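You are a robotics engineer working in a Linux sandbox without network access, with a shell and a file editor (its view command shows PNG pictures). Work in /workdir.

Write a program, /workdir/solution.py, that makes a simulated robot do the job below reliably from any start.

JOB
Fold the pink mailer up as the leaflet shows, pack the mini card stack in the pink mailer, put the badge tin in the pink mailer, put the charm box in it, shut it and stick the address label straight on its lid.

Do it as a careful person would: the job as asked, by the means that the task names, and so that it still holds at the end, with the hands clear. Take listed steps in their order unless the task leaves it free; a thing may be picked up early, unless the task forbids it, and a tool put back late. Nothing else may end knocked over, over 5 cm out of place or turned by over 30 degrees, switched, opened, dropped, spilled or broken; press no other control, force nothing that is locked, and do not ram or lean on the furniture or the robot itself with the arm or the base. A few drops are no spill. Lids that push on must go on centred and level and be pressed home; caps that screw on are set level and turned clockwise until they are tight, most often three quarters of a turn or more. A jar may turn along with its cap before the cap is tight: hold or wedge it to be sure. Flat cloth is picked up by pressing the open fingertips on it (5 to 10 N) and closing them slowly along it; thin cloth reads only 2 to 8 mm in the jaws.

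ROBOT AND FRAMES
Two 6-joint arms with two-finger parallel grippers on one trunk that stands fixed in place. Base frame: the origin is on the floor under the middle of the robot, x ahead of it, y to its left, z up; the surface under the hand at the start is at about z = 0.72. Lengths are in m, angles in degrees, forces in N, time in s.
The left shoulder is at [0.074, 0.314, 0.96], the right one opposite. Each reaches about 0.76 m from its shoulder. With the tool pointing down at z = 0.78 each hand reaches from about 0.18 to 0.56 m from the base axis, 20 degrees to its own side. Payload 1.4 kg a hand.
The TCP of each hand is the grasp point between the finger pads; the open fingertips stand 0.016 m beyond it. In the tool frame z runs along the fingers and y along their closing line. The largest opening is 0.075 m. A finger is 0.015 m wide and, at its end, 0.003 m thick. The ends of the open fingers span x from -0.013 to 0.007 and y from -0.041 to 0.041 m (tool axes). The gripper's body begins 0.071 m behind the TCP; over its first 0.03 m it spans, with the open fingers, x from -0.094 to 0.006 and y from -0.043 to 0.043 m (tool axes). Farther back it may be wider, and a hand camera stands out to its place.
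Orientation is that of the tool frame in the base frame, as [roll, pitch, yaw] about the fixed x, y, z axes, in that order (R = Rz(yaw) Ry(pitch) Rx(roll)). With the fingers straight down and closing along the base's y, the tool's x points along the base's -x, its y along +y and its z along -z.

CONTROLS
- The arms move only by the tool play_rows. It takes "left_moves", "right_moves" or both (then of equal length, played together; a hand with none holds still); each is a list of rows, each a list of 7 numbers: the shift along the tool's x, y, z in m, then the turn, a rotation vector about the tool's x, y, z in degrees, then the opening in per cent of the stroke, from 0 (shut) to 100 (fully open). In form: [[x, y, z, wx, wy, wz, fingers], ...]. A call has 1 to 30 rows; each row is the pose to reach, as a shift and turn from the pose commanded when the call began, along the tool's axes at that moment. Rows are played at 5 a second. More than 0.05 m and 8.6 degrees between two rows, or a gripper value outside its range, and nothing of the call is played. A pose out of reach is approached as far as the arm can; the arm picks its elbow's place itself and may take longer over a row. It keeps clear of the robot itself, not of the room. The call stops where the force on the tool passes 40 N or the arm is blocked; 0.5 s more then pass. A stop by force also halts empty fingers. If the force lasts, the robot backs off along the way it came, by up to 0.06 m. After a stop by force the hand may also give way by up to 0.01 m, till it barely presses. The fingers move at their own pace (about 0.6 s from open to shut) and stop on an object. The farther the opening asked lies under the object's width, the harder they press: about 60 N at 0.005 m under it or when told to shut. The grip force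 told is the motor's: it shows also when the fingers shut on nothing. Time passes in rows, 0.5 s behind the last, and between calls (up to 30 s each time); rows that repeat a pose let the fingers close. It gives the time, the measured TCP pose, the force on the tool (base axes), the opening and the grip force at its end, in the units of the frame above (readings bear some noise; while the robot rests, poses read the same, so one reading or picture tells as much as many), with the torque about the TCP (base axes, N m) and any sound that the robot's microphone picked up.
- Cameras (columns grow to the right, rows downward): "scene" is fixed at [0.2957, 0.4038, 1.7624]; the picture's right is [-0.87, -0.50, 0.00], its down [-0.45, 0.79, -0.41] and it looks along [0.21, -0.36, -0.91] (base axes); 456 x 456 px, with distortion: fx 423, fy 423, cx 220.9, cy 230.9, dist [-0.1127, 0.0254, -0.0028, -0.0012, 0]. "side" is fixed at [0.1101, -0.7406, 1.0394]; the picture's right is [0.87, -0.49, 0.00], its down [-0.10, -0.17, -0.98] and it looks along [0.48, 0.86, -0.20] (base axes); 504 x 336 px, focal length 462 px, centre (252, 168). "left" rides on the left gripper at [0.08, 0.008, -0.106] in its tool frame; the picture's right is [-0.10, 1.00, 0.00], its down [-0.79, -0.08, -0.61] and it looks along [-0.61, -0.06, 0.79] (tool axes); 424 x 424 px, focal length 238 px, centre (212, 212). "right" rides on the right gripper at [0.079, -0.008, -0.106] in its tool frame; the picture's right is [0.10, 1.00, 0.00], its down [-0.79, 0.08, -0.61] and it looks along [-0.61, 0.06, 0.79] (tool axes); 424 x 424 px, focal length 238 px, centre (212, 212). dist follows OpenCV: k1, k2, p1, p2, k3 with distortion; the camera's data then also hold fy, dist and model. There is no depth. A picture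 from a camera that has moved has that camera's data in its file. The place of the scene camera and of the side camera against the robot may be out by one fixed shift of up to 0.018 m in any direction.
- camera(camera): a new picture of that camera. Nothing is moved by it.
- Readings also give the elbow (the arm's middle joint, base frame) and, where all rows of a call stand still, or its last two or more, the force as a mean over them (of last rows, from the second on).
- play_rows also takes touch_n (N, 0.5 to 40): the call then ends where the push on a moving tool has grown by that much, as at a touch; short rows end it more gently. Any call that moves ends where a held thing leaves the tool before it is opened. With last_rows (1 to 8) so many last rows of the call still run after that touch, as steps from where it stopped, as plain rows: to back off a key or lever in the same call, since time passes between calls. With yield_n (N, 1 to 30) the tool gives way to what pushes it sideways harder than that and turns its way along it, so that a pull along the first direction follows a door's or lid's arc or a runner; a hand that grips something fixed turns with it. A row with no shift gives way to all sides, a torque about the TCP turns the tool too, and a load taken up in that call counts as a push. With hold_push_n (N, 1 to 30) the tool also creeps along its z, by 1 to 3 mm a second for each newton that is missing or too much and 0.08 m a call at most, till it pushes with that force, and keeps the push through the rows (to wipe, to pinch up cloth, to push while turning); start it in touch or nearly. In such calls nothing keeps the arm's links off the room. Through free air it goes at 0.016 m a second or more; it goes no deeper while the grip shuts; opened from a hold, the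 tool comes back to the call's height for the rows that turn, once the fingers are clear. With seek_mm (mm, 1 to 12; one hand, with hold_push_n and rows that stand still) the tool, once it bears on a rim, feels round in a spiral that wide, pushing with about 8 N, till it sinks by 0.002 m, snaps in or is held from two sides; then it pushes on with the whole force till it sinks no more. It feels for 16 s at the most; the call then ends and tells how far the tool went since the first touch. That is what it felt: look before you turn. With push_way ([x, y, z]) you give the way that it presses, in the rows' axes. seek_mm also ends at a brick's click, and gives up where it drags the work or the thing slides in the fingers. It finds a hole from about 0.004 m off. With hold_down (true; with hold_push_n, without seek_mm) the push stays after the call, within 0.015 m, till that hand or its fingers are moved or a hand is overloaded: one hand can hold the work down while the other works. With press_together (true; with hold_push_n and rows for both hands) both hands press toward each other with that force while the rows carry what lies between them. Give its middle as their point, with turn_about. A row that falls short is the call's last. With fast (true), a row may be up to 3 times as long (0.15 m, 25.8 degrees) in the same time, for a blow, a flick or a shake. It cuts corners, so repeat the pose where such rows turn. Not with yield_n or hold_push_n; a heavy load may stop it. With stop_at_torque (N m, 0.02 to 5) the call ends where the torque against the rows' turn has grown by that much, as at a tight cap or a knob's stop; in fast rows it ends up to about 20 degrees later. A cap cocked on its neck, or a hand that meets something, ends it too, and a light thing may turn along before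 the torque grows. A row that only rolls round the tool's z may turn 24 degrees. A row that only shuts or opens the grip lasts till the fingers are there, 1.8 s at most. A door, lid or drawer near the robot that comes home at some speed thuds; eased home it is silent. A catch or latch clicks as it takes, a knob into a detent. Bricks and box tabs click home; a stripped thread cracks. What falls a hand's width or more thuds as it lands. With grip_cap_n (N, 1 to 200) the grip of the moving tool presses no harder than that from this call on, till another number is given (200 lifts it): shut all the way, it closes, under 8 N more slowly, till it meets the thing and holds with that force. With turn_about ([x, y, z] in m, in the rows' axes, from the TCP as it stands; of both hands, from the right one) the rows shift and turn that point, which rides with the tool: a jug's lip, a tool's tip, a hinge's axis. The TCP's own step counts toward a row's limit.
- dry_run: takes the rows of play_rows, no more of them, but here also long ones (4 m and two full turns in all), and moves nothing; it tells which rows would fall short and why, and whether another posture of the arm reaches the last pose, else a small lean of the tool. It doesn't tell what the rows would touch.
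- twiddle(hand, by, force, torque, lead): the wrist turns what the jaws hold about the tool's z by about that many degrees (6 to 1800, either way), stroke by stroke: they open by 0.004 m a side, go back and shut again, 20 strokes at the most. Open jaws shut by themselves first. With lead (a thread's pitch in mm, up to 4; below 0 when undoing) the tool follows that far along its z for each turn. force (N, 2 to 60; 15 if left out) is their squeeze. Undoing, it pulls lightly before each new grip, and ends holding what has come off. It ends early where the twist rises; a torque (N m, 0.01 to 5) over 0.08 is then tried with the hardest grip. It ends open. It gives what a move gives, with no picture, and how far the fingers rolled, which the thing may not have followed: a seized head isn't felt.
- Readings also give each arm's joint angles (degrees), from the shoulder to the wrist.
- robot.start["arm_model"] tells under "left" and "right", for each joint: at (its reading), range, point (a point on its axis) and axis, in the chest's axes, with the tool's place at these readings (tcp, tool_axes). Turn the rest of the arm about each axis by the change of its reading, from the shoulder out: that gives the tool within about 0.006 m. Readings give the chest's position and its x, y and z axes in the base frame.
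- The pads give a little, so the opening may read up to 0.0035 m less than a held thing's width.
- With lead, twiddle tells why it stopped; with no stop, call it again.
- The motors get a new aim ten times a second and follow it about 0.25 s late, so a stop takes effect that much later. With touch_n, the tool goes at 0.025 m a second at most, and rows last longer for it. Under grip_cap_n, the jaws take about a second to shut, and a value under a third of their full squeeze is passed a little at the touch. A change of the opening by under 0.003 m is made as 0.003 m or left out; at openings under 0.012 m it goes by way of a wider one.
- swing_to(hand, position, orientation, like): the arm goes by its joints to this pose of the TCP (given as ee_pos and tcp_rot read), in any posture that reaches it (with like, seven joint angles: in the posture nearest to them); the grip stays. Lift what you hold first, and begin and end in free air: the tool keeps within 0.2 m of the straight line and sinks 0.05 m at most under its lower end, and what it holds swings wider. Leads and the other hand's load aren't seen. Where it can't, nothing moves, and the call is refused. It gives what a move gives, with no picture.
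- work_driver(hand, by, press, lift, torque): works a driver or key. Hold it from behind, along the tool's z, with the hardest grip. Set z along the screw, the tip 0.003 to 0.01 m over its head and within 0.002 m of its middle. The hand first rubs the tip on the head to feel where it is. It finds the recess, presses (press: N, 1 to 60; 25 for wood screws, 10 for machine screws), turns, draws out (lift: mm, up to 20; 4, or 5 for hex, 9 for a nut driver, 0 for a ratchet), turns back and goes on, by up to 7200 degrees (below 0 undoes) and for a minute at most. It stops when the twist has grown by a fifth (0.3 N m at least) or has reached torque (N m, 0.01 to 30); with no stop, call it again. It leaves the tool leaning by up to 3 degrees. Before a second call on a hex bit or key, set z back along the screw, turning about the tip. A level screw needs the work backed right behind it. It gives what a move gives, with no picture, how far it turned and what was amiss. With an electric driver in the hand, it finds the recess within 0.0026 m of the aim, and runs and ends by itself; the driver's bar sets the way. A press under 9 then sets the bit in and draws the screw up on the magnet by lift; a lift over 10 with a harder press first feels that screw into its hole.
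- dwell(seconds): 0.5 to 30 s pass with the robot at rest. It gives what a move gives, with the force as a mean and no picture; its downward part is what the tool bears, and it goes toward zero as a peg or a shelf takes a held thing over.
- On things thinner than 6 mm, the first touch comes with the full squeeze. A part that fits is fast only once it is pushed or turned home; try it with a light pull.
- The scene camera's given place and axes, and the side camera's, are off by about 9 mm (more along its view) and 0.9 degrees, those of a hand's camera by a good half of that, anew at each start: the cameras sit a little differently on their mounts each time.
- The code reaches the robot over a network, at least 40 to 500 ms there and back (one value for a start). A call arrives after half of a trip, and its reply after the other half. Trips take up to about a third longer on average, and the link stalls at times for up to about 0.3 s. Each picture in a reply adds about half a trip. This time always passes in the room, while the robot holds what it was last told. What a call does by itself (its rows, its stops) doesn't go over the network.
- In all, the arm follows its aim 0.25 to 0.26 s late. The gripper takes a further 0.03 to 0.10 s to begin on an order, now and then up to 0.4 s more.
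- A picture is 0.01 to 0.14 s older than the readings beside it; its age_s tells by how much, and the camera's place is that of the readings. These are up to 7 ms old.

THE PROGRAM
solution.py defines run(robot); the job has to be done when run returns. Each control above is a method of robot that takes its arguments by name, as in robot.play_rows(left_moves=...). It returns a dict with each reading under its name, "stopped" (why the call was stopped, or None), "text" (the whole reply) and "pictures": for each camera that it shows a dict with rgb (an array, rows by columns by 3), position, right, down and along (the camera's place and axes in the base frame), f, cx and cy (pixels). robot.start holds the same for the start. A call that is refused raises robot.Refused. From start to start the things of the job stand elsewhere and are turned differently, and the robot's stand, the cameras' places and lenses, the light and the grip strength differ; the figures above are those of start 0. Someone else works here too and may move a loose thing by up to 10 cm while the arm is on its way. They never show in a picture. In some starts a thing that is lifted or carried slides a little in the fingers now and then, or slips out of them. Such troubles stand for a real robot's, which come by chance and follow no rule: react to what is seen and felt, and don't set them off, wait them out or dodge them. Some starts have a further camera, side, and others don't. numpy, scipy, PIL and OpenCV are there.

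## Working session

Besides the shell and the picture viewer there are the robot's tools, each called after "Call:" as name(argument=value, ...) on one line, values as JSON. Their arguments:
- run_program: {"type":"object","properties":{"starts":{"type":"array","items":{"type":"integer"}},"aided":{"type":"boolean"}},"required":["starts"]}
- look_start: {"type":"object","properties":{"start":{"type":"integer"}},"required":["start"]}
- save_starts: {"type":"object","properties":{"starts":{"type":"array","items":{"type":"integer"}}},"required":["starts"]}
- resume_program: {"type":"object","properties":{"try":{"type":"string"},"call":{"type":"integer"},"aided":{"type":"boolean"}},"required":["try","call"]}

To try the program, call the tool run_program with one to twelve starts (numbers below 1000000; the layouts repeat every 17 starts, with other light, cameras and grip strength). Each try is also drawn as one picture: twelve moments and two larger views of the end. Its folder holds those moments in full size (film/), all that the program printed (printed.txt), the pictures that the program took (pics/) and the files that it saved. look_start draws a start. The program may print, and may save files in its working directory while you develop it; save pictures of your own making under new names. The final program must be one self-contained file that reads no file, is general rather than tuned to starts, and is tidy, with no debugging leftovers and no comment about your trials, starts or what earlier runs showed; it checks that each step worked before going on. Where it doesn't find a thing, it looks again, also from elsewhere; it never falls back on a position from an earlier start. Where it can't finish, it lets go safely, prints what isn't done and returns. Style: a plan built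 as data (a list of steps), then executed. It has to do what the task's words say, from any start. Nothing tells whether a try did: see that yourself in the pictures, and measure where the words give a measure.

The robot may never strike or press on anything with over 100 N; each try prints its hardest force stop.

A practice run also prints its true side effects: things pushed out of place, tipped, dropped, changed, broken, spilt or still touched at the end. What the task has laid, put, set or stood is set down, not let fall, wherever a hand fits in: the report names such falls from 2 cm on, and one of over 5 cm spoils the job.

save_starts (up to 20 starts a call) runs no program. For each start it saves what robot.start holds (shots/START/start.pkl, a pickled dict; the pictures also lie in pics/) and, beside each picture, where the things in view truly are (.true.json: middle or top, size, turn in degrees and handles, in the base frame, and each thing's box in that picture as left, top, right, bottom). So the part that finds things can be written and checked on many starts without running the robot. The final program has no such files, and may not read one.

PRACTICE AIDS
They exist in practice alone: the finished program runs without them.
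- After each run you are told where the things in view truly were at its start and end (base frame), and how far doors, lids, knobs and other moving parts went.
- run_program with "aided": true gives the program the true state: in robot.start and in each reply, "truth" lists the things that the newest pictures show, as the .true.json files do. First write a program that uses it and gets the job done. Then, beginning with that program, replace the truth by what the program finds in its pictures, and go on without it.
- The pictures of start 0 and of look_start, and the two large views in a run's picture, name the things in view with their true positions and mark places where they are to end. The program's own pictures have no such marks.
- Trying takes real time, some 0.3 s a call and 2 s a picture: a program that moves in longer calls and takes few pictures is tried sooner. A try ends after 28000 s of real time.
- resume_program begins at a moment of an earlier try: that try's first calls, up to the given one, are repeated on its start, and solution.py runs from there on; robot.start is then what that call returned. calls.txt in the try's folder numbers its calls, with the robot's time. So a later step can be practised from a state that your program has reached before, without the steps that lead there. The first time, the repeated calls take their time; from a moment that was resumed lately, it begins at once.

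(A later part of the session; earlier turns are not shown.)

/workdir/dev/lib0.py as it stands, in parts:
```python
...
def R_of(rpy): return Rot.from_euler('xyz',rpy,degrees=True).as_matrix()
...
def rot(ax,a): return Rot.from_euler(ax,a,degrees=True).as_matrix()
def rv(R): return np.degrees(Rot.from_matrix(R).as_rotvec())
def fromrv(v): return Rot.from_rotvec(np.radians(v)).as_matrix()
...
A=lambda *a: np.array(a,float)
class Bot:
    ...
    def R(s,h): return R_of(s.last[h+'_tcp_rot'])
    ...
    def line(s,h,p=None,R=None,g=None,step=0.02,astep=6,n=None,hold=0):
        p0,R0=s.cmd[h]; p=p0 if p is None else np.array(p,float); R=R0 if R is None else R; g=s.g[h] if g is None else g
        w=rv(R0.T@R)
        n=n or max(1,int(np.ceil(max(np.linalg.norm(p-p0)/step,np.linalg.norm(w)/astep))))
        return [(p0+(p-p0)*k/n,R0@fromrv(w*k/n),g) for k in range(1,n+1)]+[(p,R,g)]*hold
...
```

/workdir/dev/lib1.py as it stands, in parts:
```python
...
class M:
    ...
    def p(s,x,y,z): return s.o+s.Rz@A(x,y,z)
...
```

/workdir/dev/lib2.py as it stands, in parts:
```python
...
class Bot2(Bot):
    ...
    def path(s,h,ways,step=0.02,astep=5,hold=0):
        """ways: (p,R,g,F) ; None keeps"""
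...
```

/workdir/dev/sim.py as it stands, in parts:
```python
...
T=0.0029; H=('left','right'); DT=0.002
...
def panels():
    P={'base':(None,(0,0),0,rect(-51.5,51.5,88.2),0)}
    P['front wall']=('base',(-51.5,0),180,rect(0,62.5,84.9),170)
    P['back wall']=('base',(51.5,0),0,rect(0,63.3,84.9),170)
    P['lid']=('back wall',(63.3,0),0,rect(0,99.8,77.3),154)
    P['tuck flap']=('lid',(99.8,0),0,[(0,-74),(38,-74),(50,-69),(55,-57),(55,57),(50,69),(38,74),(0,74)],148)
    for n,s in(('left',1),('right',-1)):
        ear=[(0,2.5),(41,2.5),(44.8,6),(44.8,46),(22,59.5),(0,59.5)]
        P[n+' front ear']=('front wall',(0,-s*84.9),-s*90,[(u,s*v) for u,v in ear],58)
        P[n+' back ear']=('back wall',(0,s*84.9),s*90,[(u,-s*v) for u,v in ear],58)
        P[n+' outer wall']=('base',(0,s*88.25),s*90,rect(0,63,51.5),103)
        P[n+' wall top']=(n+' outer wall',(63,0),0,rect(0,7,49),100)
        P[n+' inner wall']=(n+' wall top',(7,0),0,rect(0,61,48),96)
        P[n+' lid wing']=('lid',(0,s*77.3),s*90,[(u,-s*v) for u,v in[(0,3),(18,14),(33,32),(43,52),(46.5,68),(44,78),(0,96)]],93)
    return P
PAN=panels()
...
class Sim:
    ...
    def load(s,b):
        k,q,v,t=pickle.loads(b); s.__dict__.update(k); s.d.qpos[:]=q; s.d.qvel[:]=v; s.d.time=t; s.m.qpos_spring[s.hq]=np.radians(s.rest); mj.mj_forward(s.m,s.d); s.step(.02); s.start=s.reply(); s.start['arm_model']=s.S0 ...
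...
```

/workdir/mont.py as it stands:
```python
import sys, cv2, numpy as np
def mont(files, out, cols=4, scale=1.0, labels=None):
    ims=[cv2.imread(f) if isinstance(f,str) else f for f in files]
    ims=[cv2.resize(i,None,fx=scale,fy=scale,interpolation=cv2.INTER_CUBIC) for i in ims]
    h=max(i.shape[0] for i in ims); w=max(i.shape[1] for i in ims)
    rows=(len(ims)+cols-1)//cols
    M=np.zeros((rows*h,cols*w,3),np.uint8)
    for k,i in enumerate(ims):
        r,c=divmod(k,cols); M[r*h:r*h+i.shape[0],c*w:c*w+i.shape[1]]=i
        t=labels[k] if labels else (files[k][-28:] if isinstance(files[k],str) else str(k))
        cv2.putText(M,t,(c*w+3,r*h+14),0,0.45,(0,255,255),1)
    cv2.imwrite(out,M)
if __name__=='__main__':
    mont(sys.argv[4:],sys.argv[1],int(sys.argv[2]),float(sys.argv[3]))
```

Call:
run_program(starts=[6,23,40], aided=true)

```text
start 6: the program ran to its end; ended at 80 s after 77 calls; force stops 0; side effects: none; picture: runs/023_start6/film.png
truly, at the start (base frame, m): pink mailer middle [0.379, 0.035, 0.721], turned -98.0 degrees; mini card stack middle [0.535, 0.41, 0.734], turned 20.0 degrees; pink mailer inside top [0.383, 0.034, 0.723], turned -98.0 degrees; badge tin middle [0.579, 0.329, 0.734], turned 6.0 degrees; charm box middle [0.576, 0.234, 0.734], turned 11.0 degrees; address label middle [0.458, -0.385, 0.795], turned -66.0 degrees; pink mailer right front ear middle [0.284, -0.061, 0.721], turned to -0.0 degrees (shut 90.0, open 0.0); pink mailer front wall middle [0.297, 0.046, 0.721], turned to 0.0 degrees (shut 90.0, open 0.0); pink mailer right outer wall middle [0.363, -0.084, 0.721], turned to -0.0 degrees (shut 90.0, open 0.0); pink mailer right wall top middle [0.358, -0.118, 0.721], turned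 to -0.0 degrees (shut 90.0, open 0.0); pink mailer right inner wall middle [0.354, -0.152, 0.721], turned to -0.0 degrees (shut 90.0, open 0.0); pink mailer right back ear middle [0.445, -0.082, 0.721], turned to 0.0 degrees (shut 90.0, open 0.0); pink mailer back wall middle [0.461, 0.024, 0.721], turned to -0.0 degrees (shut 90.0, open 0.0); pink mailer left front ear middle [0.312, 0.152, 0.721], turned to -0.0 degrees (shut 90.0, open 0.0); pink mailer left outer wall middle [0.395, 0.154, 0.721], turned to -0.0 degrees (shut 90.0, open 0.0); pink mailer right lid wing middle [0.528, -0.086, 0.721], turned to 0.0 degrees (shut 90.0, open 0.0)
truly, at the end (base frame, m): pink mailer middle [0.379, 0.035, 0.721], turned -98.0 degrees; mini card stack middle [0.535, 0.41, 0.734], turned 20.0 degrees; pink mailer inside top [0.383, 0.034, 0.723], turned -98.0 degrees; badge tin middle [0.579, 0.329, 0.734], turned 6.0 degrees; charm box middle [0.576, 0.234, 0.734], turned 11.0 degrees; address label middle [0.458, -0.385, 0.795], turned -66.0 degrees; label feeder middle [0.498, -0.367, 0.757], turned -66.0 degrees; pink mailer left inner wall middle [0.404, 0.222, 0.721], turned to -0.0 degrees (shut 90.0, open 0.0); pink mailer left wall top middle [0.399, 0.188, 0.721], turned to -0.0 degrees (shut 90.0, open 0.0); gift project board middle [0.551, 0.32, 0.723], turned 16.0 degrees; pink mailer left front ear middle [0.312, 0.152, 0.721], turned to -0.0 degrees (shut 90.0, open 0.0); pink mailer right inner wall middle [0.354, -0.152, 0.721], turned to -0.0 degrees (shut 90.0, open 0.0); pink mailer left outer wall middle [0.395, 0.154, 0.721], turned to -0.0 degrees (shut 90.0, open 0.0); pink mailer right wall top middle [0.358, -0.118, 0.721], turned to -0.0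 degrees (shut 90.0, open 0.0); pink mailer left back ear middle [0.474, 0.131, 0.721], turned to 0.0 degrees (shut 90.0, open 0.0); pink mailer right outer wall middle [0.363, -0.084, 0.721], turned to -0.0 degrees (shut 90.0, open 0.0)
truly, parts that move: pink mailer right front ear turns from 90 (shut) to 0 (open) degrees: -0 at the start, -0 to -0 on the way, -0 at the end; pink mailer front wall turns from 90 (shut) to 0 (open) degrees: 0 at the start, 0 to 0 on the way, 0 at the end; pink mailer right outer wall turns from 90 (shut) to 0 (open) degrees: -0 at the start, -0 to -0 on the way, -0 at the end; pink mailer right wall top turns from 90 (shut) to 0 (open) degrees: -0 at the start, -0 to -0 on the way, -0 at the end; pink mailer right inner wall turns from 90 (shut) to 0 (open) degrees: -0 at the start, -0 to -0 on the way, -0 at the end; pink mailer right back ear turns from 90 (shut) to 0 (open) degrees: 0 at the start, 0 to 0 on the way, 0 at the end; pink mailer back wall turns from 90 (shut) to 0 (open) degrees: -0 at the start, -0 to -0 on the way, -0 at the end; pink mailer left front ear turns from 90 (shut) to 0 (open) degrees: -0 at the start, -0 to -0 on the way, -0 at the end

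start 23: the program ran to its end; ended at 59 s after 77 calls; force stops 0; side effects: none; picture: runs/023_start23/film.png
truly, at the start (base frame, m): pink mailer middle [0.379, 0.035, 0.721], turned -98.0 degrees; mini card stack middle [0.535, 0.41, 0.734], turned 20.0 degrees; pink mailer inside top [0.383, 0.034, 0.723], turned -98.0 degrees; badge tin middle [0.579, 0.329, 0.734], turned 6.0 degrees; charm box middle [0.576, 0.234, 0.734], turned 11.0 degrees; address label middle [0.458, -0.385, 0.795], turned -66.0 degrees; pink mailer right front ear middle [0.284, -0.061, 0.721], turned to -0.0 degrees (shut 90.0, open 0.0); pink mailer front wall middle [0.297, 0.046, 0.721], turned to 0.0 degrees (shut 90.0, open 0.0); pink mailer right outer wall middle [0.363, -0.084, 0.721], turned to -0.0 degrees (shut 90.0, open 0.0); pink mailer right wall top middle [0.358, -0.118, 0.721], turned to -0.0 degrees (shut 90.0, open 0.0); pink mailer right inner wall middle [0.354, -0.152, 0.721], turned to -0.0 degrees (shut 90.0, open 0.0); pink mailer right back ear middle [0.445, -0.082, 0.721], turned to 0.0 degrees (shut 90.0, open 0.0); pink mailer back wall middle [0.461, 0.024, 0.721], turned to -0.0 degrees (shut 90.0, open 0.0); pink mailer left front ear middle [0.312, 0.152, 0.721], turned to -0.0 degrees (shut 90.0, open 0.0); pink mailer left outer wall middle [0.395, 0.154, 0.721], turned to -0.0 degrees (shut 90.0, open 0.0); pink mailer right lid wing middle [0.528, -0.086, 0.721], turned to 0.0 degrees (shut 90.0, open 0.0)
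truly, at the end (base frame, m): pink mailer middle [0.379, 0.035, 0.721], turned -98.0 degrees; mini card stack middle [0.535, 0.41, 0.734], turned 20.0 degrees; pink mailer inside top [0.383, 0.034, 0.723], turned -98.0 degrees; badge tin middle [0.579, 0.329, 0.734], turned 6.0 degrees; charm box middle [0.576, 0.234, 0.734], turned 11.0 degrees; address label middle [0.458, -0.385, 0.795], turned -66.0 degrees; label feeder middle [0.498, -0.367, 0.757], turned -66.0 degrees; pink mailer left inner wall middle [0.404, 0.222, 0.721], turned to -0.0 degrees (shut 90.0, open 0.0); pink mailer left wall top middle [0.399, 0.188, 0.721], turned to -0.0 degrees (shut 90.0, open 0.0); gift project board middle [0.551, 0.32, 0.723], turned 16.0 degrees; pink mailer left front ear middle [0.312, 0.152, 0.721], turned to -0.0 degrees (shut 90.0, open 0.0); pink mailer right inner wall middle [0.354, -0.152, 0.721], turned to -0.0 degrees (shut 90.0, open 0.0); pink mailer left outer wall middle [0.395, 0.154, 0.721], turned to -0.0 degrees (shut 90.0, open 0.0); pink mailer right wall top middle [0.358, -0.118, 0.721], turned to -0.0 degrees (shut 90.0, open 0.0); pink mailer left back ear middle [0.474, 0.131, 0.721], turned to 0.0 degrees (shut 90.0, open 0.0); pink mailer right outer wall middle [0.363, -0.084, 0.721], turned to -0.0 degrees (shut 90.0, open 0.0)
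truly, parts that move: pink mailer right front ear turns from 90 (shut) to 0 (open) degrees: -0 at the start, -0 to -0 on the way, -0 at the end; pink mailer front wall turns from 90 (shut) to 0 (open) degrees: 0 at the start, 0 to 0 on the way, 0 at the end; pink mailer right outer wall turns from 90 (shut) to 0 (open) degrees: -0 at the start, -0 to -0 on the way, -0 at the end; pink mailer right wall top turns from 90 (shut) to 0 (open) degrees: -0 at the start, -0 to -0 on the way, -0 at the end; pink mailer right inner wall turns from 90 (shut) to 0 (open) degrees: -0 at the start, -0 to -0 on the way, -0 at the end; pink mailer right back ear turns from 90 (shut) to 0 (open) degrees: 0 at the start, 0 to 0 on the way, 0 at the end; pink mailer back wall turns from 90 (shut) to 0 (open) degrees: -0 at the start, -0 to -0 on the way, -0 at the end; pink mailer left front ear turns from 90 (shut) to 0 (open) degrees: -0 at the start, -0 to -0 on the way, -0 at the end

start 40: the program ran to its end; ended at 73 s after 77 calls; force stops 0; side effects: none; picture: runs/023_start40/film.png
truly, at the start (base frame, m): pink mailer middle [0.379, 0.035, 0.721], turned -98.0 degrees; mini card stack middle [0.535, 0.41, 0.734], turned 20.0 degrees; pink mailer inside top [0.383, 0.035, 0.723], turned -98.0 degrees; badge tin middle [0.579, 0.329, 0.734], turned 6.0 degrees; charm box middle [0.576, 0.234, 0.734], turned 11.0 degrees; address label middle [0.458, -0.384, 0.795], turned -66.0 degrees; pink mailer right front ear middle [0.284, -0.061, 0.721], turned to -0.0 degrees (shut 90.0, open 0.0); pink mailer front wall middle [0.297, 0.046, 0.721], turned to 0.0 degrees (shut 90.0, open 0.0); pink mailer right outer wall middle [0.363, -0.084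, 0.721], turned to -0.0 degrees (shut 90.0, open 0.0); pink mailer right wall top middle [0.358, -0.118, 0.721], turned to -0.0 degrees (shut 90.0, open 0.0); pink mailer right inner wall middle [0.354, -0.152, 0.721], turned to -0.0 degrees (shut 90.0, open 0.0); pink mailer right back ear middle [0.445, -0.082, 0.721], turned to 0.0 degrees (shut 90.0, open 0.0); pink mailer back wall middle [0.461, 0.024, 0.721], turned to -0.0 degrees (shut 90.0, open 0.0); pink mailer left front ear middle [0.312, 0.153, 0.721], turned to -0.0 degrees (shut 90.0, open 0.0); pink mailer left outer wall middle [0.395, 0.154, 0.721], turned to -0.0 degrees (shut 90.0, open 0.0); pink mailer right lid wing middle [0.528, -0.086, 0.721], turned to 0.0 degrees (shut 90.0, open 0.0)
truly, at the end (base frame, m): pink mailer middle [0.379, 0.035, 0.721], turned -98.0 degrees; mini card stack middle [0.535, 0.41, 0.734], turned 20.0 degrees; pink mailer inside top [0.383, 0.035, 0.723], turned -98.0 degrees; badge tin middle [0.579, 0.329, 0.734], turned 6.0 degrees; charm box middle [0.576, 0.234, 0.734], turned 11.0 degrees; address label middle [0.458, -0.384, 0.795], turned -66.0 degrees; label feeder middle [0.498, -0.367, 0.757], turned -66.0 degrees; pink mailer left inner wall middle [0.404, 0.222, 0.721], turned to -0.0 degrees (shut 90.0, open 0.0); pink mailer left wall top middle [0.399, 0.189, 0.721], turned to -0.0 degrees (shut 90.0, open 0.0); gift project board middle [0.55, 0.321, 0.723], turned 16.0 degrees; pink mailer left front ear middle [0.312, 0.153, 0.721], turned to -0.0 degrees (shut 90.0, open 0.0); pink mailer right inner wall middle [0.354, -0.152, 0.721], turned to -0.0 degrees (shut 90.0, open 0.0); pink mailer left outer wall middle [0.395, 0.154, 0.721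], turned to -0.0 degrees (shut 90.0, open 0.0); pink mailer right wall top middle [0.358, -0.118, 0.721], turned to -0.0 degrees (shut 90.0, open 0.0); pink mailer left back ear middle [0.474, 0.131, 0.721], turned to 0.0 degrees (shut 90.0, open 0.0); pink mailer right outer wall middle [0.363, -0.084, 0.721], turned to -0.0 degrees (shut 90.0, open 0.0)
truly, parts that move: pink mailer right front ear turns from 90 (shut) to 0 (open) degrees: -0 at the start, -0 to -0 on the way, -0 at the end; pink mailer front wall turns from 90 (shut) to 0 (open) degrees: 0 at the start, 0 to 0 on the way, 0 at the end; pink mailer right outer wall turns from 90 (shut) to 0 (open) degrees: -0 at the start, -0 to -0 on the way, -0 at the end; pink mailer right wall top turns from 90 (shut) to 0 (open) degrees: -0 at the start, -0 to -0 on the way, -0 at the end; pink mailer right inner wall turns from 90 (shut) to 0 (open) degrees: -0 at the start, -0 to -0 on the way, -0 at the end; pink mailer right back ear turns from 90 (shut) to 0 (open) degrees: 0 at the start, 0 to 0 on the way, 0 at the end; pink mailer back wall turns from 90 (shut) to 0 (open) degrees: -0 at the start, -0 to -0 on the way, -0 at the end; pink mailer left front ear turns from 90 (shut) to 0 (open) degrees: -0 at the start, -0 to -0 on the way, -0 at the end
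```

```bash
cd /workdir; cat runs/023_start*/out.txt; ls runs/023_start6 runs/023_start6/pics | head -70 | tr '\n' ' '; python3 mont.py v/a.png 4 1 $(ls runs/023_start23/pics/*_left.png | sed -n '3p;6p;9p;12p;15p;18p') $(ls runs/023_start40/pics/*_right.png | sed -n '3p;6p;9p;12p;15p;18p')
```

```text
runs/023_start6: calls.txt film film.png log.pkl out.txt pics printed.txt solution.py  runs/023_start6/pics: 000_left.json 000_left.png 000_right.json 000_right.png 000_scene.json 000_scene.png 000_side.json 000_side.png 003_scene.json 003_scene.png 005_left.json 005_left.png 007_left.json 007_left.png 010_left.json 010_left.png 012_left.json 012_left.png 014_left.json 014_left.png 017_left.json 017_left.png 019_left.json 019_left.png 021_left.json 021_left.png 024_left.json 024_left.png 026_left.json 026_left.png 028_left.json 028_left.png 031_left.json 031_left.png 033_left.json 033_left.png 035_left.json 035_left.png 038_left.json 038_left.png 040_left.json 040_left.png 044_left.json 044_left.png 046_left.json 046_left.png 048_right.json 048_right.png 051_right.json 051_right.png 053_right.json 053_right.png 055_right.json 055_right.png 058_right.json 058_right.png 060_right.json 060_right.png 063_right.json 
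```

View /workdir/v/a.png

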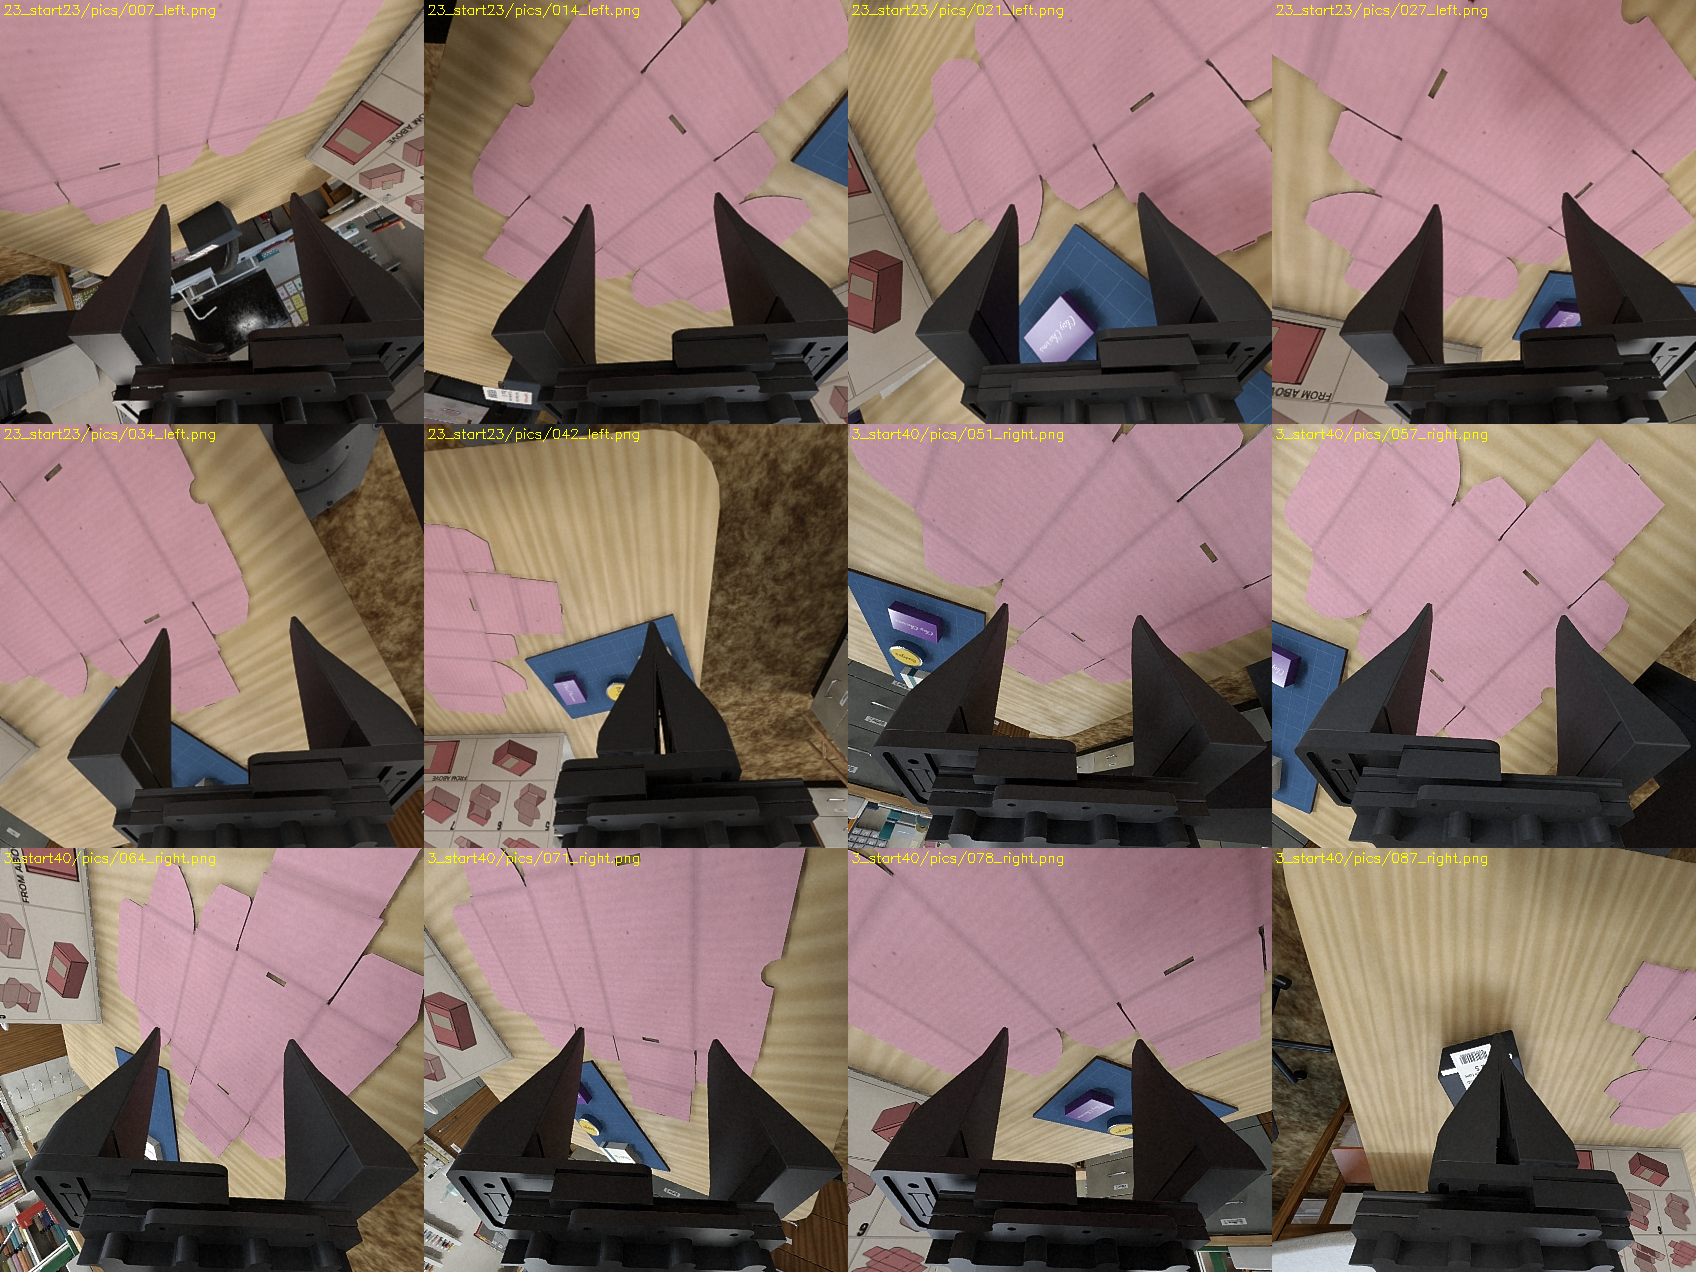

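```bash
cd /workdir; cat > dev/c1.py <<'E'
import sys,os,pickle,glob; sys.path.insert(0,'dev')
from sim import *
from scipy.optimize import least_squares
from scipy.ndimage import map_coordinates as mc
def flat():
    F={'base':np.eye(3)}; out=[]
    for n,(par,(u,v),tn,poly,L) in PAN.items():
        if par:
            c,s=np.cos(np.radians(tn)),np.sin(np.radians(tn)); F[n]=F[par]@np.array([[c,-s,u],[s,c,v],[0,0,1]])
        out.append((np.c_[poly,np.ones(len(poly))]@F[n].T)[:,:2]/1e3)
    return out
def pinkness(rgb):
    L=np.log(cv2.GaussianBlur(rgb.astype('float32'),(0,0),.7)+8); a=L[...,0]-L[...,1]; b=L[...,2]-L[...,1]
    return a,b,L[...,1]
def boundary(rgb):
    a,b,g=pinkness(rgb); m=(np.abs(a-.35)<.17)&(np.abs(b-.15)<.16)&(g>3.9)
    a0,b0=np.median(a[m]),np.median(b[m])
    d=np.maximum(np.hypot((a-a0)/.22,(b-b0)/.24),1+(np.percentile(g[m],20)-.55-g)*2)
    m=cv2.morphologyEx((d<1).astype('uint8'),cv2.MORPH_OPEN,np.ones((3,3)))
    n,lab,st,_=cv2.connectedComponentsWithStats(m); m=np.isin(lab,[i for i in range(1,n) if st[i,4]>1500]).astype('uint8')
    P=np.vstack([c[:,0] for c in cv2.findContours(m,cv2.RETR_EXTERNAL,cv2.CHAIN_APPROX_NONE)[0]]).astype(float)
    s=cv2.GaussianBlur(m.astype('float32'),(0,0),2); gy,gx=np.gradient(s); N=-np.c_[mc(gx,P.T[::-1],order=1),mc(gy,P.T[::-1],order=1)]; k=np.linalg.norm(N,axis=1); N/=k[:,None]+1e-9
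    o=P+5*N; ok=(k>.13)&(o.min(1)>1)&(o.max(1)<422)&(mc(g,o.T[::-1],order=1)>4.25)&(mc(b,o.T[::-1],order=1)<b0-.25)
    return (P+.5*N)[ok],m
def sdist(P,polys):
    D=[]
    for q in polys:
        e=np.roll(q,-1,0)-q; w=P[:,None]-q[None]; t=np.clip((w*e).sum(2)/(e*e).sum(1),0,1); d=np.linalg.norm(w-t[...,None]*e,axis=2).min(1)
        c=e[:,0]*w[...,1]-e[:,1]*w[...,0]; D.append(np.where((c>=0).all(1)|(c<=0).all(1),-d,d))
    return np.min(D,0)
def camof(c):
    C=Rot.from_matrix(np.array([c['right'],c['down'],c['along']]).T).as_matrix(); return np.array(c['position']),C
def back(P,p,C,c,z=.723):
    d=np.c_[(P+OFF-(c['cx'],c['cy']))/c['f'],np.ones(len(P))]@C.T; t=(z-p[2])/np.minimum(d[:,2],-.05); return p+d*t[:,None],t
OFF=.5
def fit(c,o,az,polys,x0=None):
    P,m=boundary(c['rgb']); P=P[::2]; p,C=camof(c); Rz=rot('z',az); piv=p+C@A(0,0,.15)
    def pose(x): R=fromrv(x[3:]); return piv+R@(p-piv)+x[:3]/1e3,R@C
    def res(x):
        W,t=back(P,*pose(x),c); return np.r_[sdist(((W-o)@Rz)[:,:2],polys)/t*c['f'],x[:3]/30,x[3:]/10]
    x=np.zeros(6) if x0 is None else x0
    for sc in (10,3,1): r=least_squares(res,x,loss='cauchy',f_scale=sc,x_scale=[3,3,3,1,1,1],max_nfev=30); x=r.x
    return pose(x),np.median(np.abs(r.fun[:-6])),np.mean(np.abs(r.fun[:-6])<2),np.sqrt(np.diag(np.linalg.inv(r.jac.T@r.jac))),P
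if __name__=='__main__':
    polys=flat(); data=[]
    for st in(6,23,40):
        log=pickle.load(open(f'runs/023_start{st}/log.pkl','rb'))
        for name,k,r,cmd in log:
            if name=='camera' and k['camera'] in H:
                h=k['camera']; c=r['pictures'][h]; o=A(.379,.035,.72)
                (p,C),med,inl,sd,P=fit(c,o,-8,polys); p0,C0=camof(c); Rt=R_of(r[h+'_tcp_rot']); t0=np.array(r[h+'_ee_pos'])
                dR=C@C0.T; dt=p+dR@(t0-p0)-t0
                print(st,h[0],len(P),'%.2f %.2f'%(med,inl),'dtcp',(dt*1e3).round(1),'dR',rv(dR).round(1),'sd',sd.round(1)[[2,3,4]],np.array(r[h+'_joint angles'])[[0,1,3,4,5,6]].round(0))
                data.append(dict(st=st,h=h,c=c,p=p,C=C,inl=inl,r={a:b for a,b in r.items() if a!='pictures'},P=P))
    pickle.dump(data,open('dev/cal.pkl','wb'))
E
time python3 dev/c1.py | grep -v "^6 "
```

```text
Traceback (most recent call last):
  File "/workdir/dev/c1.py", line 51, in <module>
    (p,C),med,inl,sd,P=fit(c,o,-8,polys); p0,C0=camof(c); Rt=R_of(r[h+'_tcp_rot']); t0=np.array(r[h+'_ee_pos'])
                                                                  ~^^^^^^^^^^^^^^
KeyError: 'left_tcp_rot'

real	0m1.401s
user	0m1.182s
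sys	0m0.196s
```

```bash
cd /workdir; python3 - <<'E'
s=open('dev/c1.py').read()
s=s.replace("            if name=='camera' and k['camera'] in H:\n                h=k['camera']; c=r['pictures'][h];","            if name!='camera': last=r\n            if name=='camera' and k['camera'] in H:\n                h=k['camera']; c=r['pictures'][h]; r=last;")
open('dev/c1.py','w').write(s)
E
time python3 dev/c1.py | grep -v "^6 "; python3 -c "
import pickle
l=pickle.load(open('runs/023_start6/log.pkl','rb'))
r=l[4][2]; print(r.keys()); print({k:v for k,v in r['pictures']['left'].items() if k!='rgb'})"
```

```text
23 l 249 1.27 0.63 dtcp [24.3 20.7  1. ] dR [14.6  3.  -8. ] sd [0.8 0.4 0.3] [ 40.  15. 121.  14.  79. -79.]
23 l 225 1.09 0.63 dtcp [ 10.  -23.7 -57.1] dR [-0.9  7.  -5.6] sd [0.4 0.1 0.2] [ 34.  17. 124.  -4.  78. -49.]
23 l 216 0.46 0.93 dtcp [ -7.9  23.  -10.7] dR [1.9 1.2 1.3] sd [1.  0.2 0.1] [ 48.  38.  90.  51.  89. -38.]
23 l 308 0.98 0.67 dtcp [-13.5  -0.8  -0.2] dR [2.5 3.9 1.4] sd [0.2 0.1 0. ] [ 13.  50.  81.  38.  47. -21.]
23 l 320 0.61 0.76 dtcp [-11.1   5.8  -7.5] dR [2.7 2.3 0.7] sd [0.3 0.1 0.1] [ 36.  42.  78.  60.  89. -11.]
23 l 364 0.68 0.88 dtcp [-7.2 -5.  -2.9] dR [2.8 3.8 1.1] sd [0.6 0.1 0.1] [ 25.  12. 119.  42.  77.  15.]
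23 l 417 0.63 0.82 dtcp [-3.9 -2.2 -7.1] dR [3.1 2.5 1.2] sd [0.3 0.1 0.1] [34. 38. 96. 46. 90. 34.]
23 l 284 1.38 0.61 dtcp [ 11.7 -16.   10.6] dR [2.1 4.5 0.2] sd [0.5 0.1 0.2] [-2. 57. 77. 54. 46. 40.]
23 l 339 0.74 0.78 dtcp [ 11.3 -15.3  10. ] dR [1.2 4.2 0.7] sd [0.5 0.1 0.2] [ -4.  43. 114.  40.  47.  42.]
23 l 247 1.58 0.54 dtcp [ -7.1 -23.6  -4.1] dR [5.9 5.  1.3] sd [0.9 0.4 0.2] [11. 67. 42. 72. 60. 44.]
23 l 297 1.08 0.64 dtcp [ 8.  -3.5 -2.4] dR [1.4 1.6 0.6] sd [0.3 0.1 0.1] [36. 48. 75. 58. 90. 68.]
23 l 272 0.54 0.97 dtcp [ 10.7 -13.3  -0.7] dR [-0.   5.3  1. ] sd [1.  0.1 0.2] [  1.  -9. 149.  19.  68.  72.]
23 l 333 0.95 0.73 dtcp [ 16.1 -12.7   3.7] dR [-0.5  4.8  0.6] sd [0.5 0.2 0.2] [-11.  38. 118.  22.  46.  75.]
23 l 216 0.49 0.87 dtcp [ 7.2 -9.9 -7.2] dR [2.6 3.4 1.4] sd [2.3 0.4 0.4] [ 19.   5. 134.  34.  76.  77.]
23 l 297 0.63 0.74 dtcp [14. -8. -4.] dR [ 1.6  3.2 -0.2] sd [0.4 0.2 0.1] [  9.  32. 130.   9.  46. 111.]
23 l 248 0.51 0.84 dtcp [  8.6  -5.4 -12.2] dR [3.4 2.1 0.6] sd [1.1 0.2 0.6] [ 24.  14. 118.  49.  90. 114.]
23 l 212 0.60 0.91 dtcp [ -1.4 -17.8  -4.3] dR [-1.4  3.6  0.9] sd [1.6 0.2 0.3] [-18.  11. 100.  69.  90. -18.]
23 l 211 0.62 0.91 dtcp [ -1.4 -17.4  -2.7] dR [-1.3  3.8  0.9] sd [1.7 0.3 0.3] [-18.  11. 100.  69.  90. -18.]
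23 r 329 0.88 0.66 dtcp [ 2.1 -7.7 -9.9] dR [-0.1  2.4  1.8] sd [0.4 0.2 0.2] [ 62.  55.  60.  55. 118. -97.]
23 r 258 0.69 0.72 dtcp [ 1.6 -4.8 -1.9] dR [-0.4  0.6  1.5] sd [0.3 0.1 0.1] [ 40.  47.  70.  51.  83. -74.]
23 r 219 0.57 0.89 dtcp [ 5.8 -9.  -2.3] dR [-0.1  0.4  1.6] sd [0.3 0.1 0.2] [ 49.  42.  94.  24.  69. -70.]
23 r 221 0.70 0.86 dtcp [ 6.6  3.  -3.8] dR [-0.2  2.2  2.1] sd [0.4 0.1 0.2] [ 42.  25. 100.  42.  80. -55.]
23 r 367 1.00 0.68 dtcp [ 7.3  7.  -5.5] dR [-2.9  3.2  1.1] sd [0.4 0.2 0.2] [ 60.  46.  73.  65. 119. -54.]
23 r 174 0.52 0.86 dtcp [7.  1.1 1.7] dR [-1.5  0.9  2.6] sd [0.7 0.2 0.1] [ 42.  16. 131.  10.  72. -53.]
23 r 364 0.90 0.74 dtcp [ 9.4  1.3 -0.9] dR [-0.7  2.5  1.8] sd [0.3 0.1 0.1] [ 44.  48.  61.  70.  90. -41.]
23 r 342 0.71 0.77 dtcp [ 8.3  0.9 -5.8] dR [-3.6  2.2  1.6] sd [0.4 0.1 0.1] [ 66.  24. 118.  18. 130. -32.]
23 r 265 1.40 0.60 dtcp [ 6.9  3.5 -0.4] dR [-3.1  1.1  3.1] sd [0.2 0.1 0.1] [ 38.  16. 138. -17.  86. -28.]
23 r 193 0.69 0.88 dtcp [ 5.4 -2.3  3.8] dR [0.9 0.9 0.9] sd [0.4 0.1 0.3] [ 16.  27. 117.  35.  60. -17.]
23 r 285 0.58 0.88 dtcp [ 7.7 -6.1 -3. ] dR [-2.4  2.6  2. ] sd [0.7 0.2 0.1] [ 65.  40.  85.  43. 118.  -4.]
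23 r 202 0.80 0.77 dtcp [12.  -5.7 -7. ] dR [-0.   1.1  3.5] sd [0.3 0.1 0.1] [40. 52. 68. 46. 84.  2.]
23 r 372 0.96 0.73 dtcp [ 3.8 -2.7  1.2] dR [1.  1.  1.2] sd [0.5 0.1 0.1] [17. 38. 87. 58. 76.  4.]
23 r 222 1.14 0.68 dtcp [ -1.  -14.3  -2.9] dR [0.1 1.  1. ] sd [0.5 0.2 0.1] [42. 64. 43. 57. 90.  6.]
23 r 279 1.10 0.69 dtcp [ 9.2 -5.4  4.2] dR [0.6 0.9 0.8] sd [0.9 0.2 0.3] [ 4. 66. 48. 74. 46. 18.]
23 r 191 0.47 0.81 dtcp [-2.6 -8.2 -5. ] dR [-0.4  1.4  1.9] sd [0.8 0.2 0.2] [ 42.  24. 118.  24.  86. 109.]
23 r 152 0.81 0.86 dtcp [3.9 1.6 4.9] dR [2.4 0.8 2.4] sd [3.4 0.7 0.6] [-18.  11. 100.  70.  90. -18.]
23 r 155 0.81 0.84 dtcp [ 6.4 -0.7  6. ] dR [2.7 1.3 2.7] sd [3.3 0.5 0.4] [-18.  11. 100.  69.  90. -18.]
40 l 250 0.74 0.80 dtcp [  3.8  12.5 -16.4] dR [1.6 3.4 1.3] sd [0.7 0.2 0.2] [ 40.  16. 121.  14.  79. -78.]
40 l 209 0.64 0.85 dtcp [  6.9   7.4 -19.8] dR [ 0.7  4.1 -0. ] sd [0.3 0.1 0.2] [ 34.  17. 124.  -4.  77. -50.]
40 l 216 0.46 0.91 dtcp [  3.2  15.1 -11.5] dR [1.2 1.1 2.1] sd [0.9 0.2 0.1] [ 48.  38.  90.  51.  90. -38.]
40 l 320 1.01 0.64 dtcp [-0.8  0.8 -4.9] dR [1.8 4.1 2.3] sd [0.2 0.1 0. ] [ 13.  51.  81.  38.  46. -21.]
40 l 319 0.79 0.75 dtcp [ 2.1 10.4 -8.3] dR [1.8 1.8 1.5] sd [0.2 0.2 0.1] [ 37.  42.  78.  60.  90. -11.]
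40 l 369 0.61 0.88 dtcp [ 2.7  5.1 -7. ] dR [2.2 3.2 1.8] sd [0.5 0.1 0.1] [ 25.  12. 119.  42.  78.  16.]
40 l 364 0.66 0.83 dtcp [ 3.9  8.3 -7.3] dR [2.9 1.8 2. ] sd [0.3 0.1 0.1] [34. 38. 96. 45. 90. 35.]
40 l 293 1.39 0.61 dtcp [ 8.3 -6.8  2.3] dR [2.5 4.7 1.1] sd [0.4 0.1 0.2] [-2. 57. 78. 54. 46. 41.]
40 l 302 0.80 0.80 dtcp [ 5.7 -6.2  1.1] dR [1.7 4.2 1.6] sd [0.6 0.1 0.2] [ -4.  42. 114.  40.  47.  42.]
40 l 248 1.43 0.56 dtcp [-5.  -6.  -5.6] dR [4.8 4.1 2.1] sd [0.7 0.3 0.2] [11. 66. 43. 72. 60. 44.]
40 l 287 1.09 0.68 dtcp [10.3  7.9 -1.5] dR [1.4 0.2 1.5] sd [0.3 0.1 0.1] [36. 48. 75. 57. 90. 68.]
40 l 220 0.59 0.95 dtcp [ 5.  -3.3 -6. ] dR [-0.1  5.5  2.1] sd [1.3 0.2 0.3] [  1.  -8. 149.  20.  69.  72.]
40 l 365 0.76 0.77 dtcp [ 6.2 -8.8 -3.9] dR [0.2 4.8 1.3] sd [0.5 0.2 0.1] [-11.  39. 117.  22.  46.  75.]
40 l 199 0.53 0.87 dtcp [  2.5   0.9 -10.8] dR [3.4 3.1 2.4] sd [2.7 0.5 0.5] [ 19.   5. 134.  35.  76.  77.]
40 l 233 0.56 0.79 dtcp [  7.9 -11.1  -6.7] dR [ 5.   6.2 -0.3] sd [0.3 0.2 0.3] [  8.  32. 130.   9.  46. 110.]
40 l 220 0.45 0.94 dtcp [  0.3   2.9 -10.7] dR [3.6 2.5 1.7] sd [1.2 0.3 0.6] [ 24.  14. 119.  49.  90. 114.]
40 l 203 0.61 0.90 dtcp [ 7.4 -5.4 -4.3] dR [-1.7  3.1  1.6] sd [1.8 0.3 0.3] [-18.  11. 100.  70.  90. -18.]
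40 l 201 0.68 0.91 dtcp [ 7.1 -5.8 -5.6] dR [-1.7  3.   1.6] sd [1.8 0.3 0.3] [-18.  11. 100.  70.  90. -18.]
40 r 320 0.95 0.71 dtcp [ 14.5  -5.8 -18.9] dR [1.  5.7 3.1] sd [0.5 0.2 0.2] [ 62.  55.  60.  55. 118. -96.]
40 r 231 0.68 0.74 dtcp [ 3.5 -1.  -5.3] dR [-0.1  0.4  1.7] sd [0.3 0.1 0.1] [ 40.  46.  70.  51.  84. -74.]
40 r 202 0.59 0.86 dtcp [ 5.8 -3.4 -5.7] dR [ 0.3 -0.1  1.3] sd [0.3 0.1 0.2] [ 49.  42.  94.  24.  69. -70.]
40 r 223 0.66 0.83 dtcp [11.3  8.5 -4.6] dR [-1.2  2.   2.9] sd [0.4 0.1 0.2] [ 42.  25. 101.  42.  80. -55.]
40 r 362 0.94 0.67 dtcp [ 11.5   6.9 -10. ] dR [-2.5  3.1  1.2] sd [0.4 0.2 0.2] [ 60.  46.  73.  65. 119. -54.]
40 r 180 0.55 0.88 dtcp [ 8.1  5.  -0.5] dR [-1.5 -0.4  2.8] sd [0.9 0.2 0.2] [ 42.  15. 131.  10.  72. -53.]
40 r 360 0.95 0.73 dtcp [14.8  3.1 -5.7] dR [-0.5  2.5  1.9] sd [0.2 0.1 0.2] [ 44.  48.  61.  71.  90. -41.]
40 r 316 0.62 0.81 dtcp [13.8  1.5 -6.9] dR [-3.2  2.   1.9] sd [0.4 0.1 0.1] [ 66.  24. 119.  17. 130. -32.]
40 r 226 1.41 0.63 dtcp [12.3  4.9 -2.3] dR [-2.9  0.7  3. ] sd [0.3 0.1 0.1] [ 38.  16. 138. -18.  86. -28.]
40 r 204 0.66 0.91 dtcp [ 5.5 -1.5 -2.9] dR [ 1.  -0.4  0.8] sd [0.5 0.1 0.1] [ 16.  27. 117.  35.  60. -17.]
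40 r 280 0.56 0.84 dtcp [13.3 -6.9 -6. ] dR [-2.4  2.2  2.1] sd [0.6 0.1 0.1] [ 65.  40.  86.  42. 118.  -4.]
40 r 210 0.75 0.76 dtcp [ 14.3  -6.4 -11.4] dR [0.  0.7 3.5] sd [0.3 0.1 0.1] [40. 52. 67. 46. 84.  1.]
40 r 371 1.08 0.80 dtcp [ 4.7 -6.7 -4.6] dR [1.  0.7 1.4] sd [0.5 0.1 0.1] [17. 38. 87. 58. 76.  5.]
40 r 209 1.41 0.69 dtcp [  4.3 -19.6  -5.8] dR [0.1 1.  0.4] sd [0.5 0.2 0.2] [43. 64. 44. 56. 90.  5.]
40 r 284 1.04 0.73 dtcp [ 6.5 -3.8 -2.8] dR [0.5 0.2 1. ] sd [1.  0.2 0.3] [ 4. 65. 48. 74. 46. 18.]
40 r 194 0.51 0.85 dtcp [-3.9 -8.6 -7.1] dR [-0.3  2.1  1.8] sd [1.6 0.4 0.3] [ 42.  24. 118.  24.  86. 108.]
40 r 149 0.70 0.86 dtcp [ 4.6 -0.6 -0.6] dR [2.  0.4 2.4] sd [3.3 0.5 0.5] [-18.  11. 100.  70.  90. -18.]
40 r 153 0.62 0.86 dtcp [ 5.4 -1.3 -0.4] dR [2.1 0.5 2.6] sd [3.1 0.5 0.5] [-18.  11. 100.  70.  90. -18.]
dict_keys(['stopped', 'taken', 'truth', 'pictures'])
{'position': array([0.408 , 0.1512, 0.9332]), 'right': array([ 0.7387, -0.491 ,  0.4618]), 'down': array([-0.6458, -0.3196,  0.6934]), 'along': array([-0.1928, -0.8105, -0.5532]), 'f': 238.4, 'cx': 212.0, 'cy': 212.0, 'age_s': 0.035}
real	0m53.133s
user	0m52.748s
sys	0m0.490s
```

```bash
cd /workdir; cat > dev/c2.py <<'E'
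from c1 import *
data=pickle.load(open('dev/cal.pkl','rb')); res=.00035
xs=np.arange(.285,-.13,-res); ys=np.arange(.24,-.24,-res); G=np.stack(np.broadcast_arrays(xs[:,None],ys[None,:],0.),-1)@rot('z',-8).T+A(.379,.035,.723)
acc=np.zeros(G.shape,'float32'); W=np.zeros(G.shape[:2],'float32')
for d in data:
    if d['inl']<.7 or len(d['P'])<200: continue
    c=d['c']; v=(G-d['p'])@d['C']; uv=(v[...,:2]/np.maximum(v[...,2:],1e-3)*c['f']+(c['cx']-OFF,c['cy']-OFF)).astype('float32')
    im=cv2.remap(c['rgb'],uv[...,0],uv[...,1],cv2.INTER_LINEAR); ok=1-cv2.dilate(cv2.morphologyEx((c['rgb'].max(2)<85).astype('uint8'),cv2.MORPH_OPEN,np.ones((5,5))),np.ones((7,7))); ok[330:]=0
    w=cv2.remap(ok.astype('float32'),uv[...,0],uv[...,1],cv2.INTER_LINEAR)*(v[...,2]>.02)/np.linalg.norm(v,axis=2)**8
    acc+=im*w[...,None]; W+=w
im=(acc/np.maximum(W,1e-9)[...,None]).astype('uint8')[...,::-1].copy()
for q in flat(): cv2.polylines(im,[np.round(np.c_[(.24-q[:,1])/res,(.285-q[:,0])/res]*16).astype('int32')],True,(255,0,0),1,cv2.LINE_AA,4)
cv2.imwrite('v/a.png',im)
E
python3 dev/c2.py
```

```text
(no output)
```

View /workdir/v/a.png

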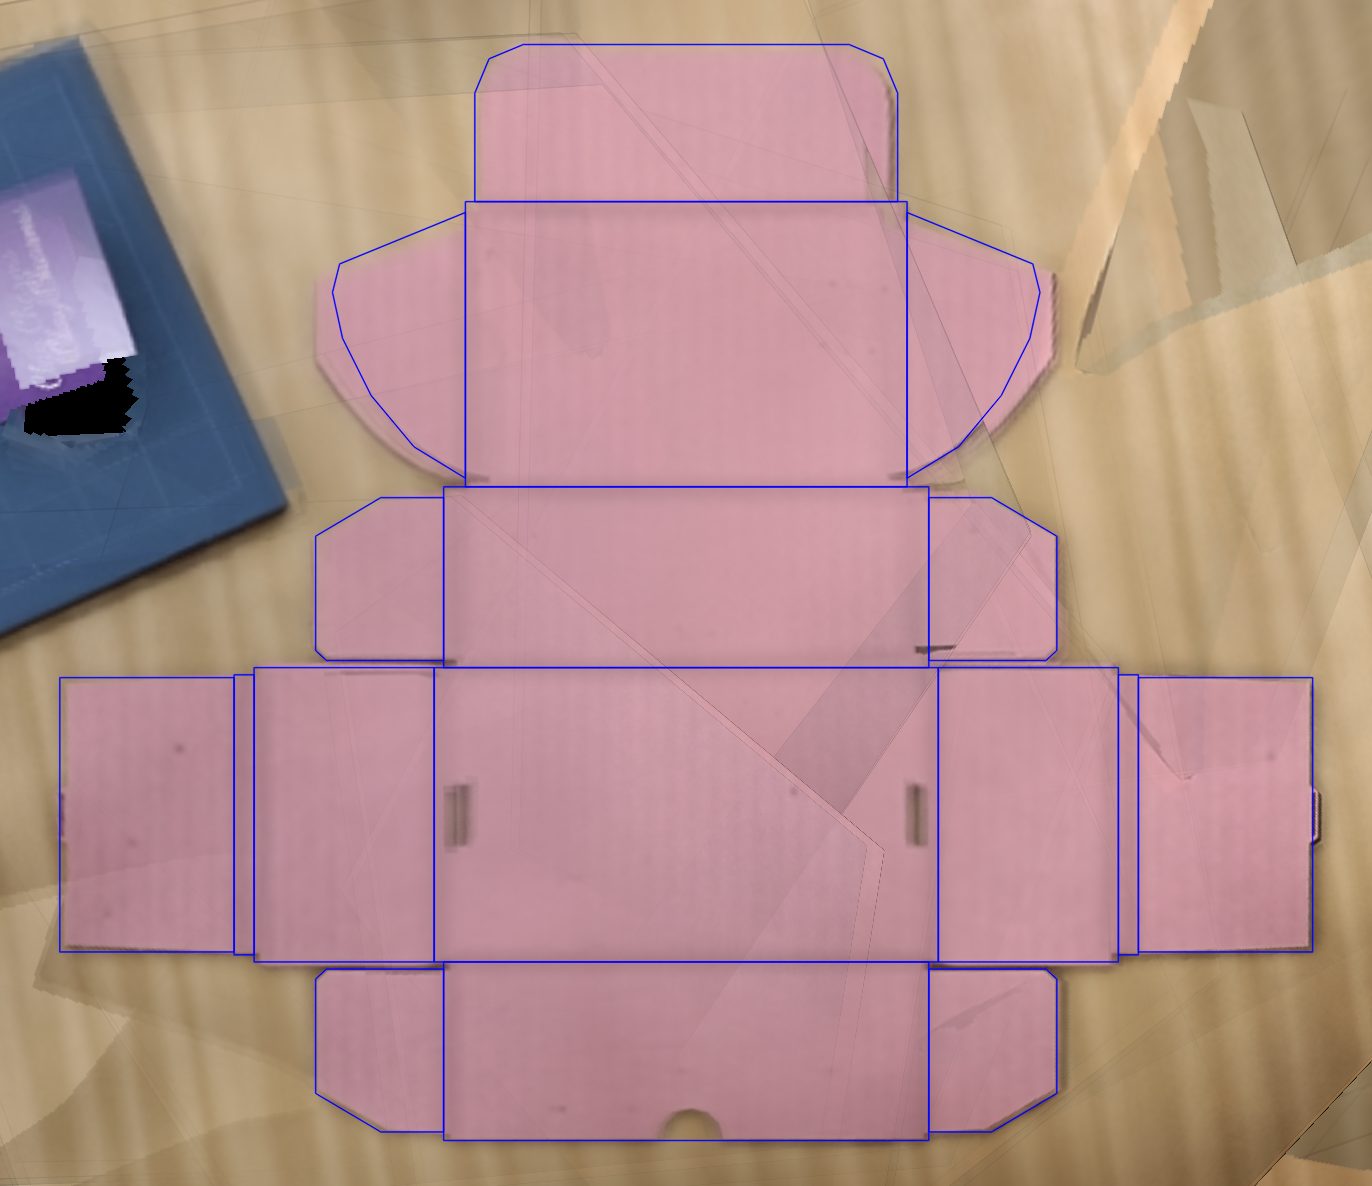

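```bash
cd /workdir; python3 - <<'E'
s=open('dev/sim.py').read()
s=s.replace("[(0,3),(18,14),(33,32),(43,52),(46.5,68),(44,78),(0,96)]","[(0,1),(12,5),(24,12),(38,26),(52,45),(52,74.5),(0,94.5)]")
open('dev/sim.py','w').write(s)
E
cat > dev/c3.py <<'E'
from c1 import *
data=pickle.load(open('dev/cal.pkl','rb')); polys=flat(); Q=[]; o=A(.379,.035,.72)
for d in data:
    if len(d['P'])<215 or d['st']==6: continue
    (p,C),med,inl,sd,P=fit(d['c'],o,-8,polys); d.update(p=p,C=C,inl=inl)
    if inl<.75: continue
    W,t=back(P,p,C,d['c']); Q.append(((W-o)@rot('z',-8))[np.linalg.norm(W-p,axis=1)<.33,:2])
print(len(Q)); Q=np.vstack(Q); res=.00025
im=np.full((1600,960,3),255,'uint8'); px=lambda q:np.c_[(.235-np.abs(q[:,1]))/res,(.28-q[:,0])/res]
for v in range(0,240,10): cv2.line(im,(int((235-v)*4),0),(int((235-v)*4),1600),(225,225,225)); cv2.putText(im,str(v),(int((235-v)*4)-12,12),0,.35,(0,0,0))
for v in range(-110,280,10): cv2.line(im,(0,int((280-v)*4)),(960,int((280-v)*4)),(225,225,225)); cv2.putText(im,str(v),(2,int((280-v)*4)+4),0,.35,(0,0,0))
for (u,v),q in zip(px(Q),Q): cv2.circle(im,(int(u),int(v)),1,(0,0,255) if q[1]>0 else (0,160,0),-1)
for q in polys:
    q=q.copy(); q[:,1]=np.maximum(q[:,1],0); cv2.polylines(im,[np.round(px(q)).astype('int32')],True,(255,0,0),1)
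cv2.imwrite('v/a.png',im)
E
python3 dev/c3.py
```

```text
50
```

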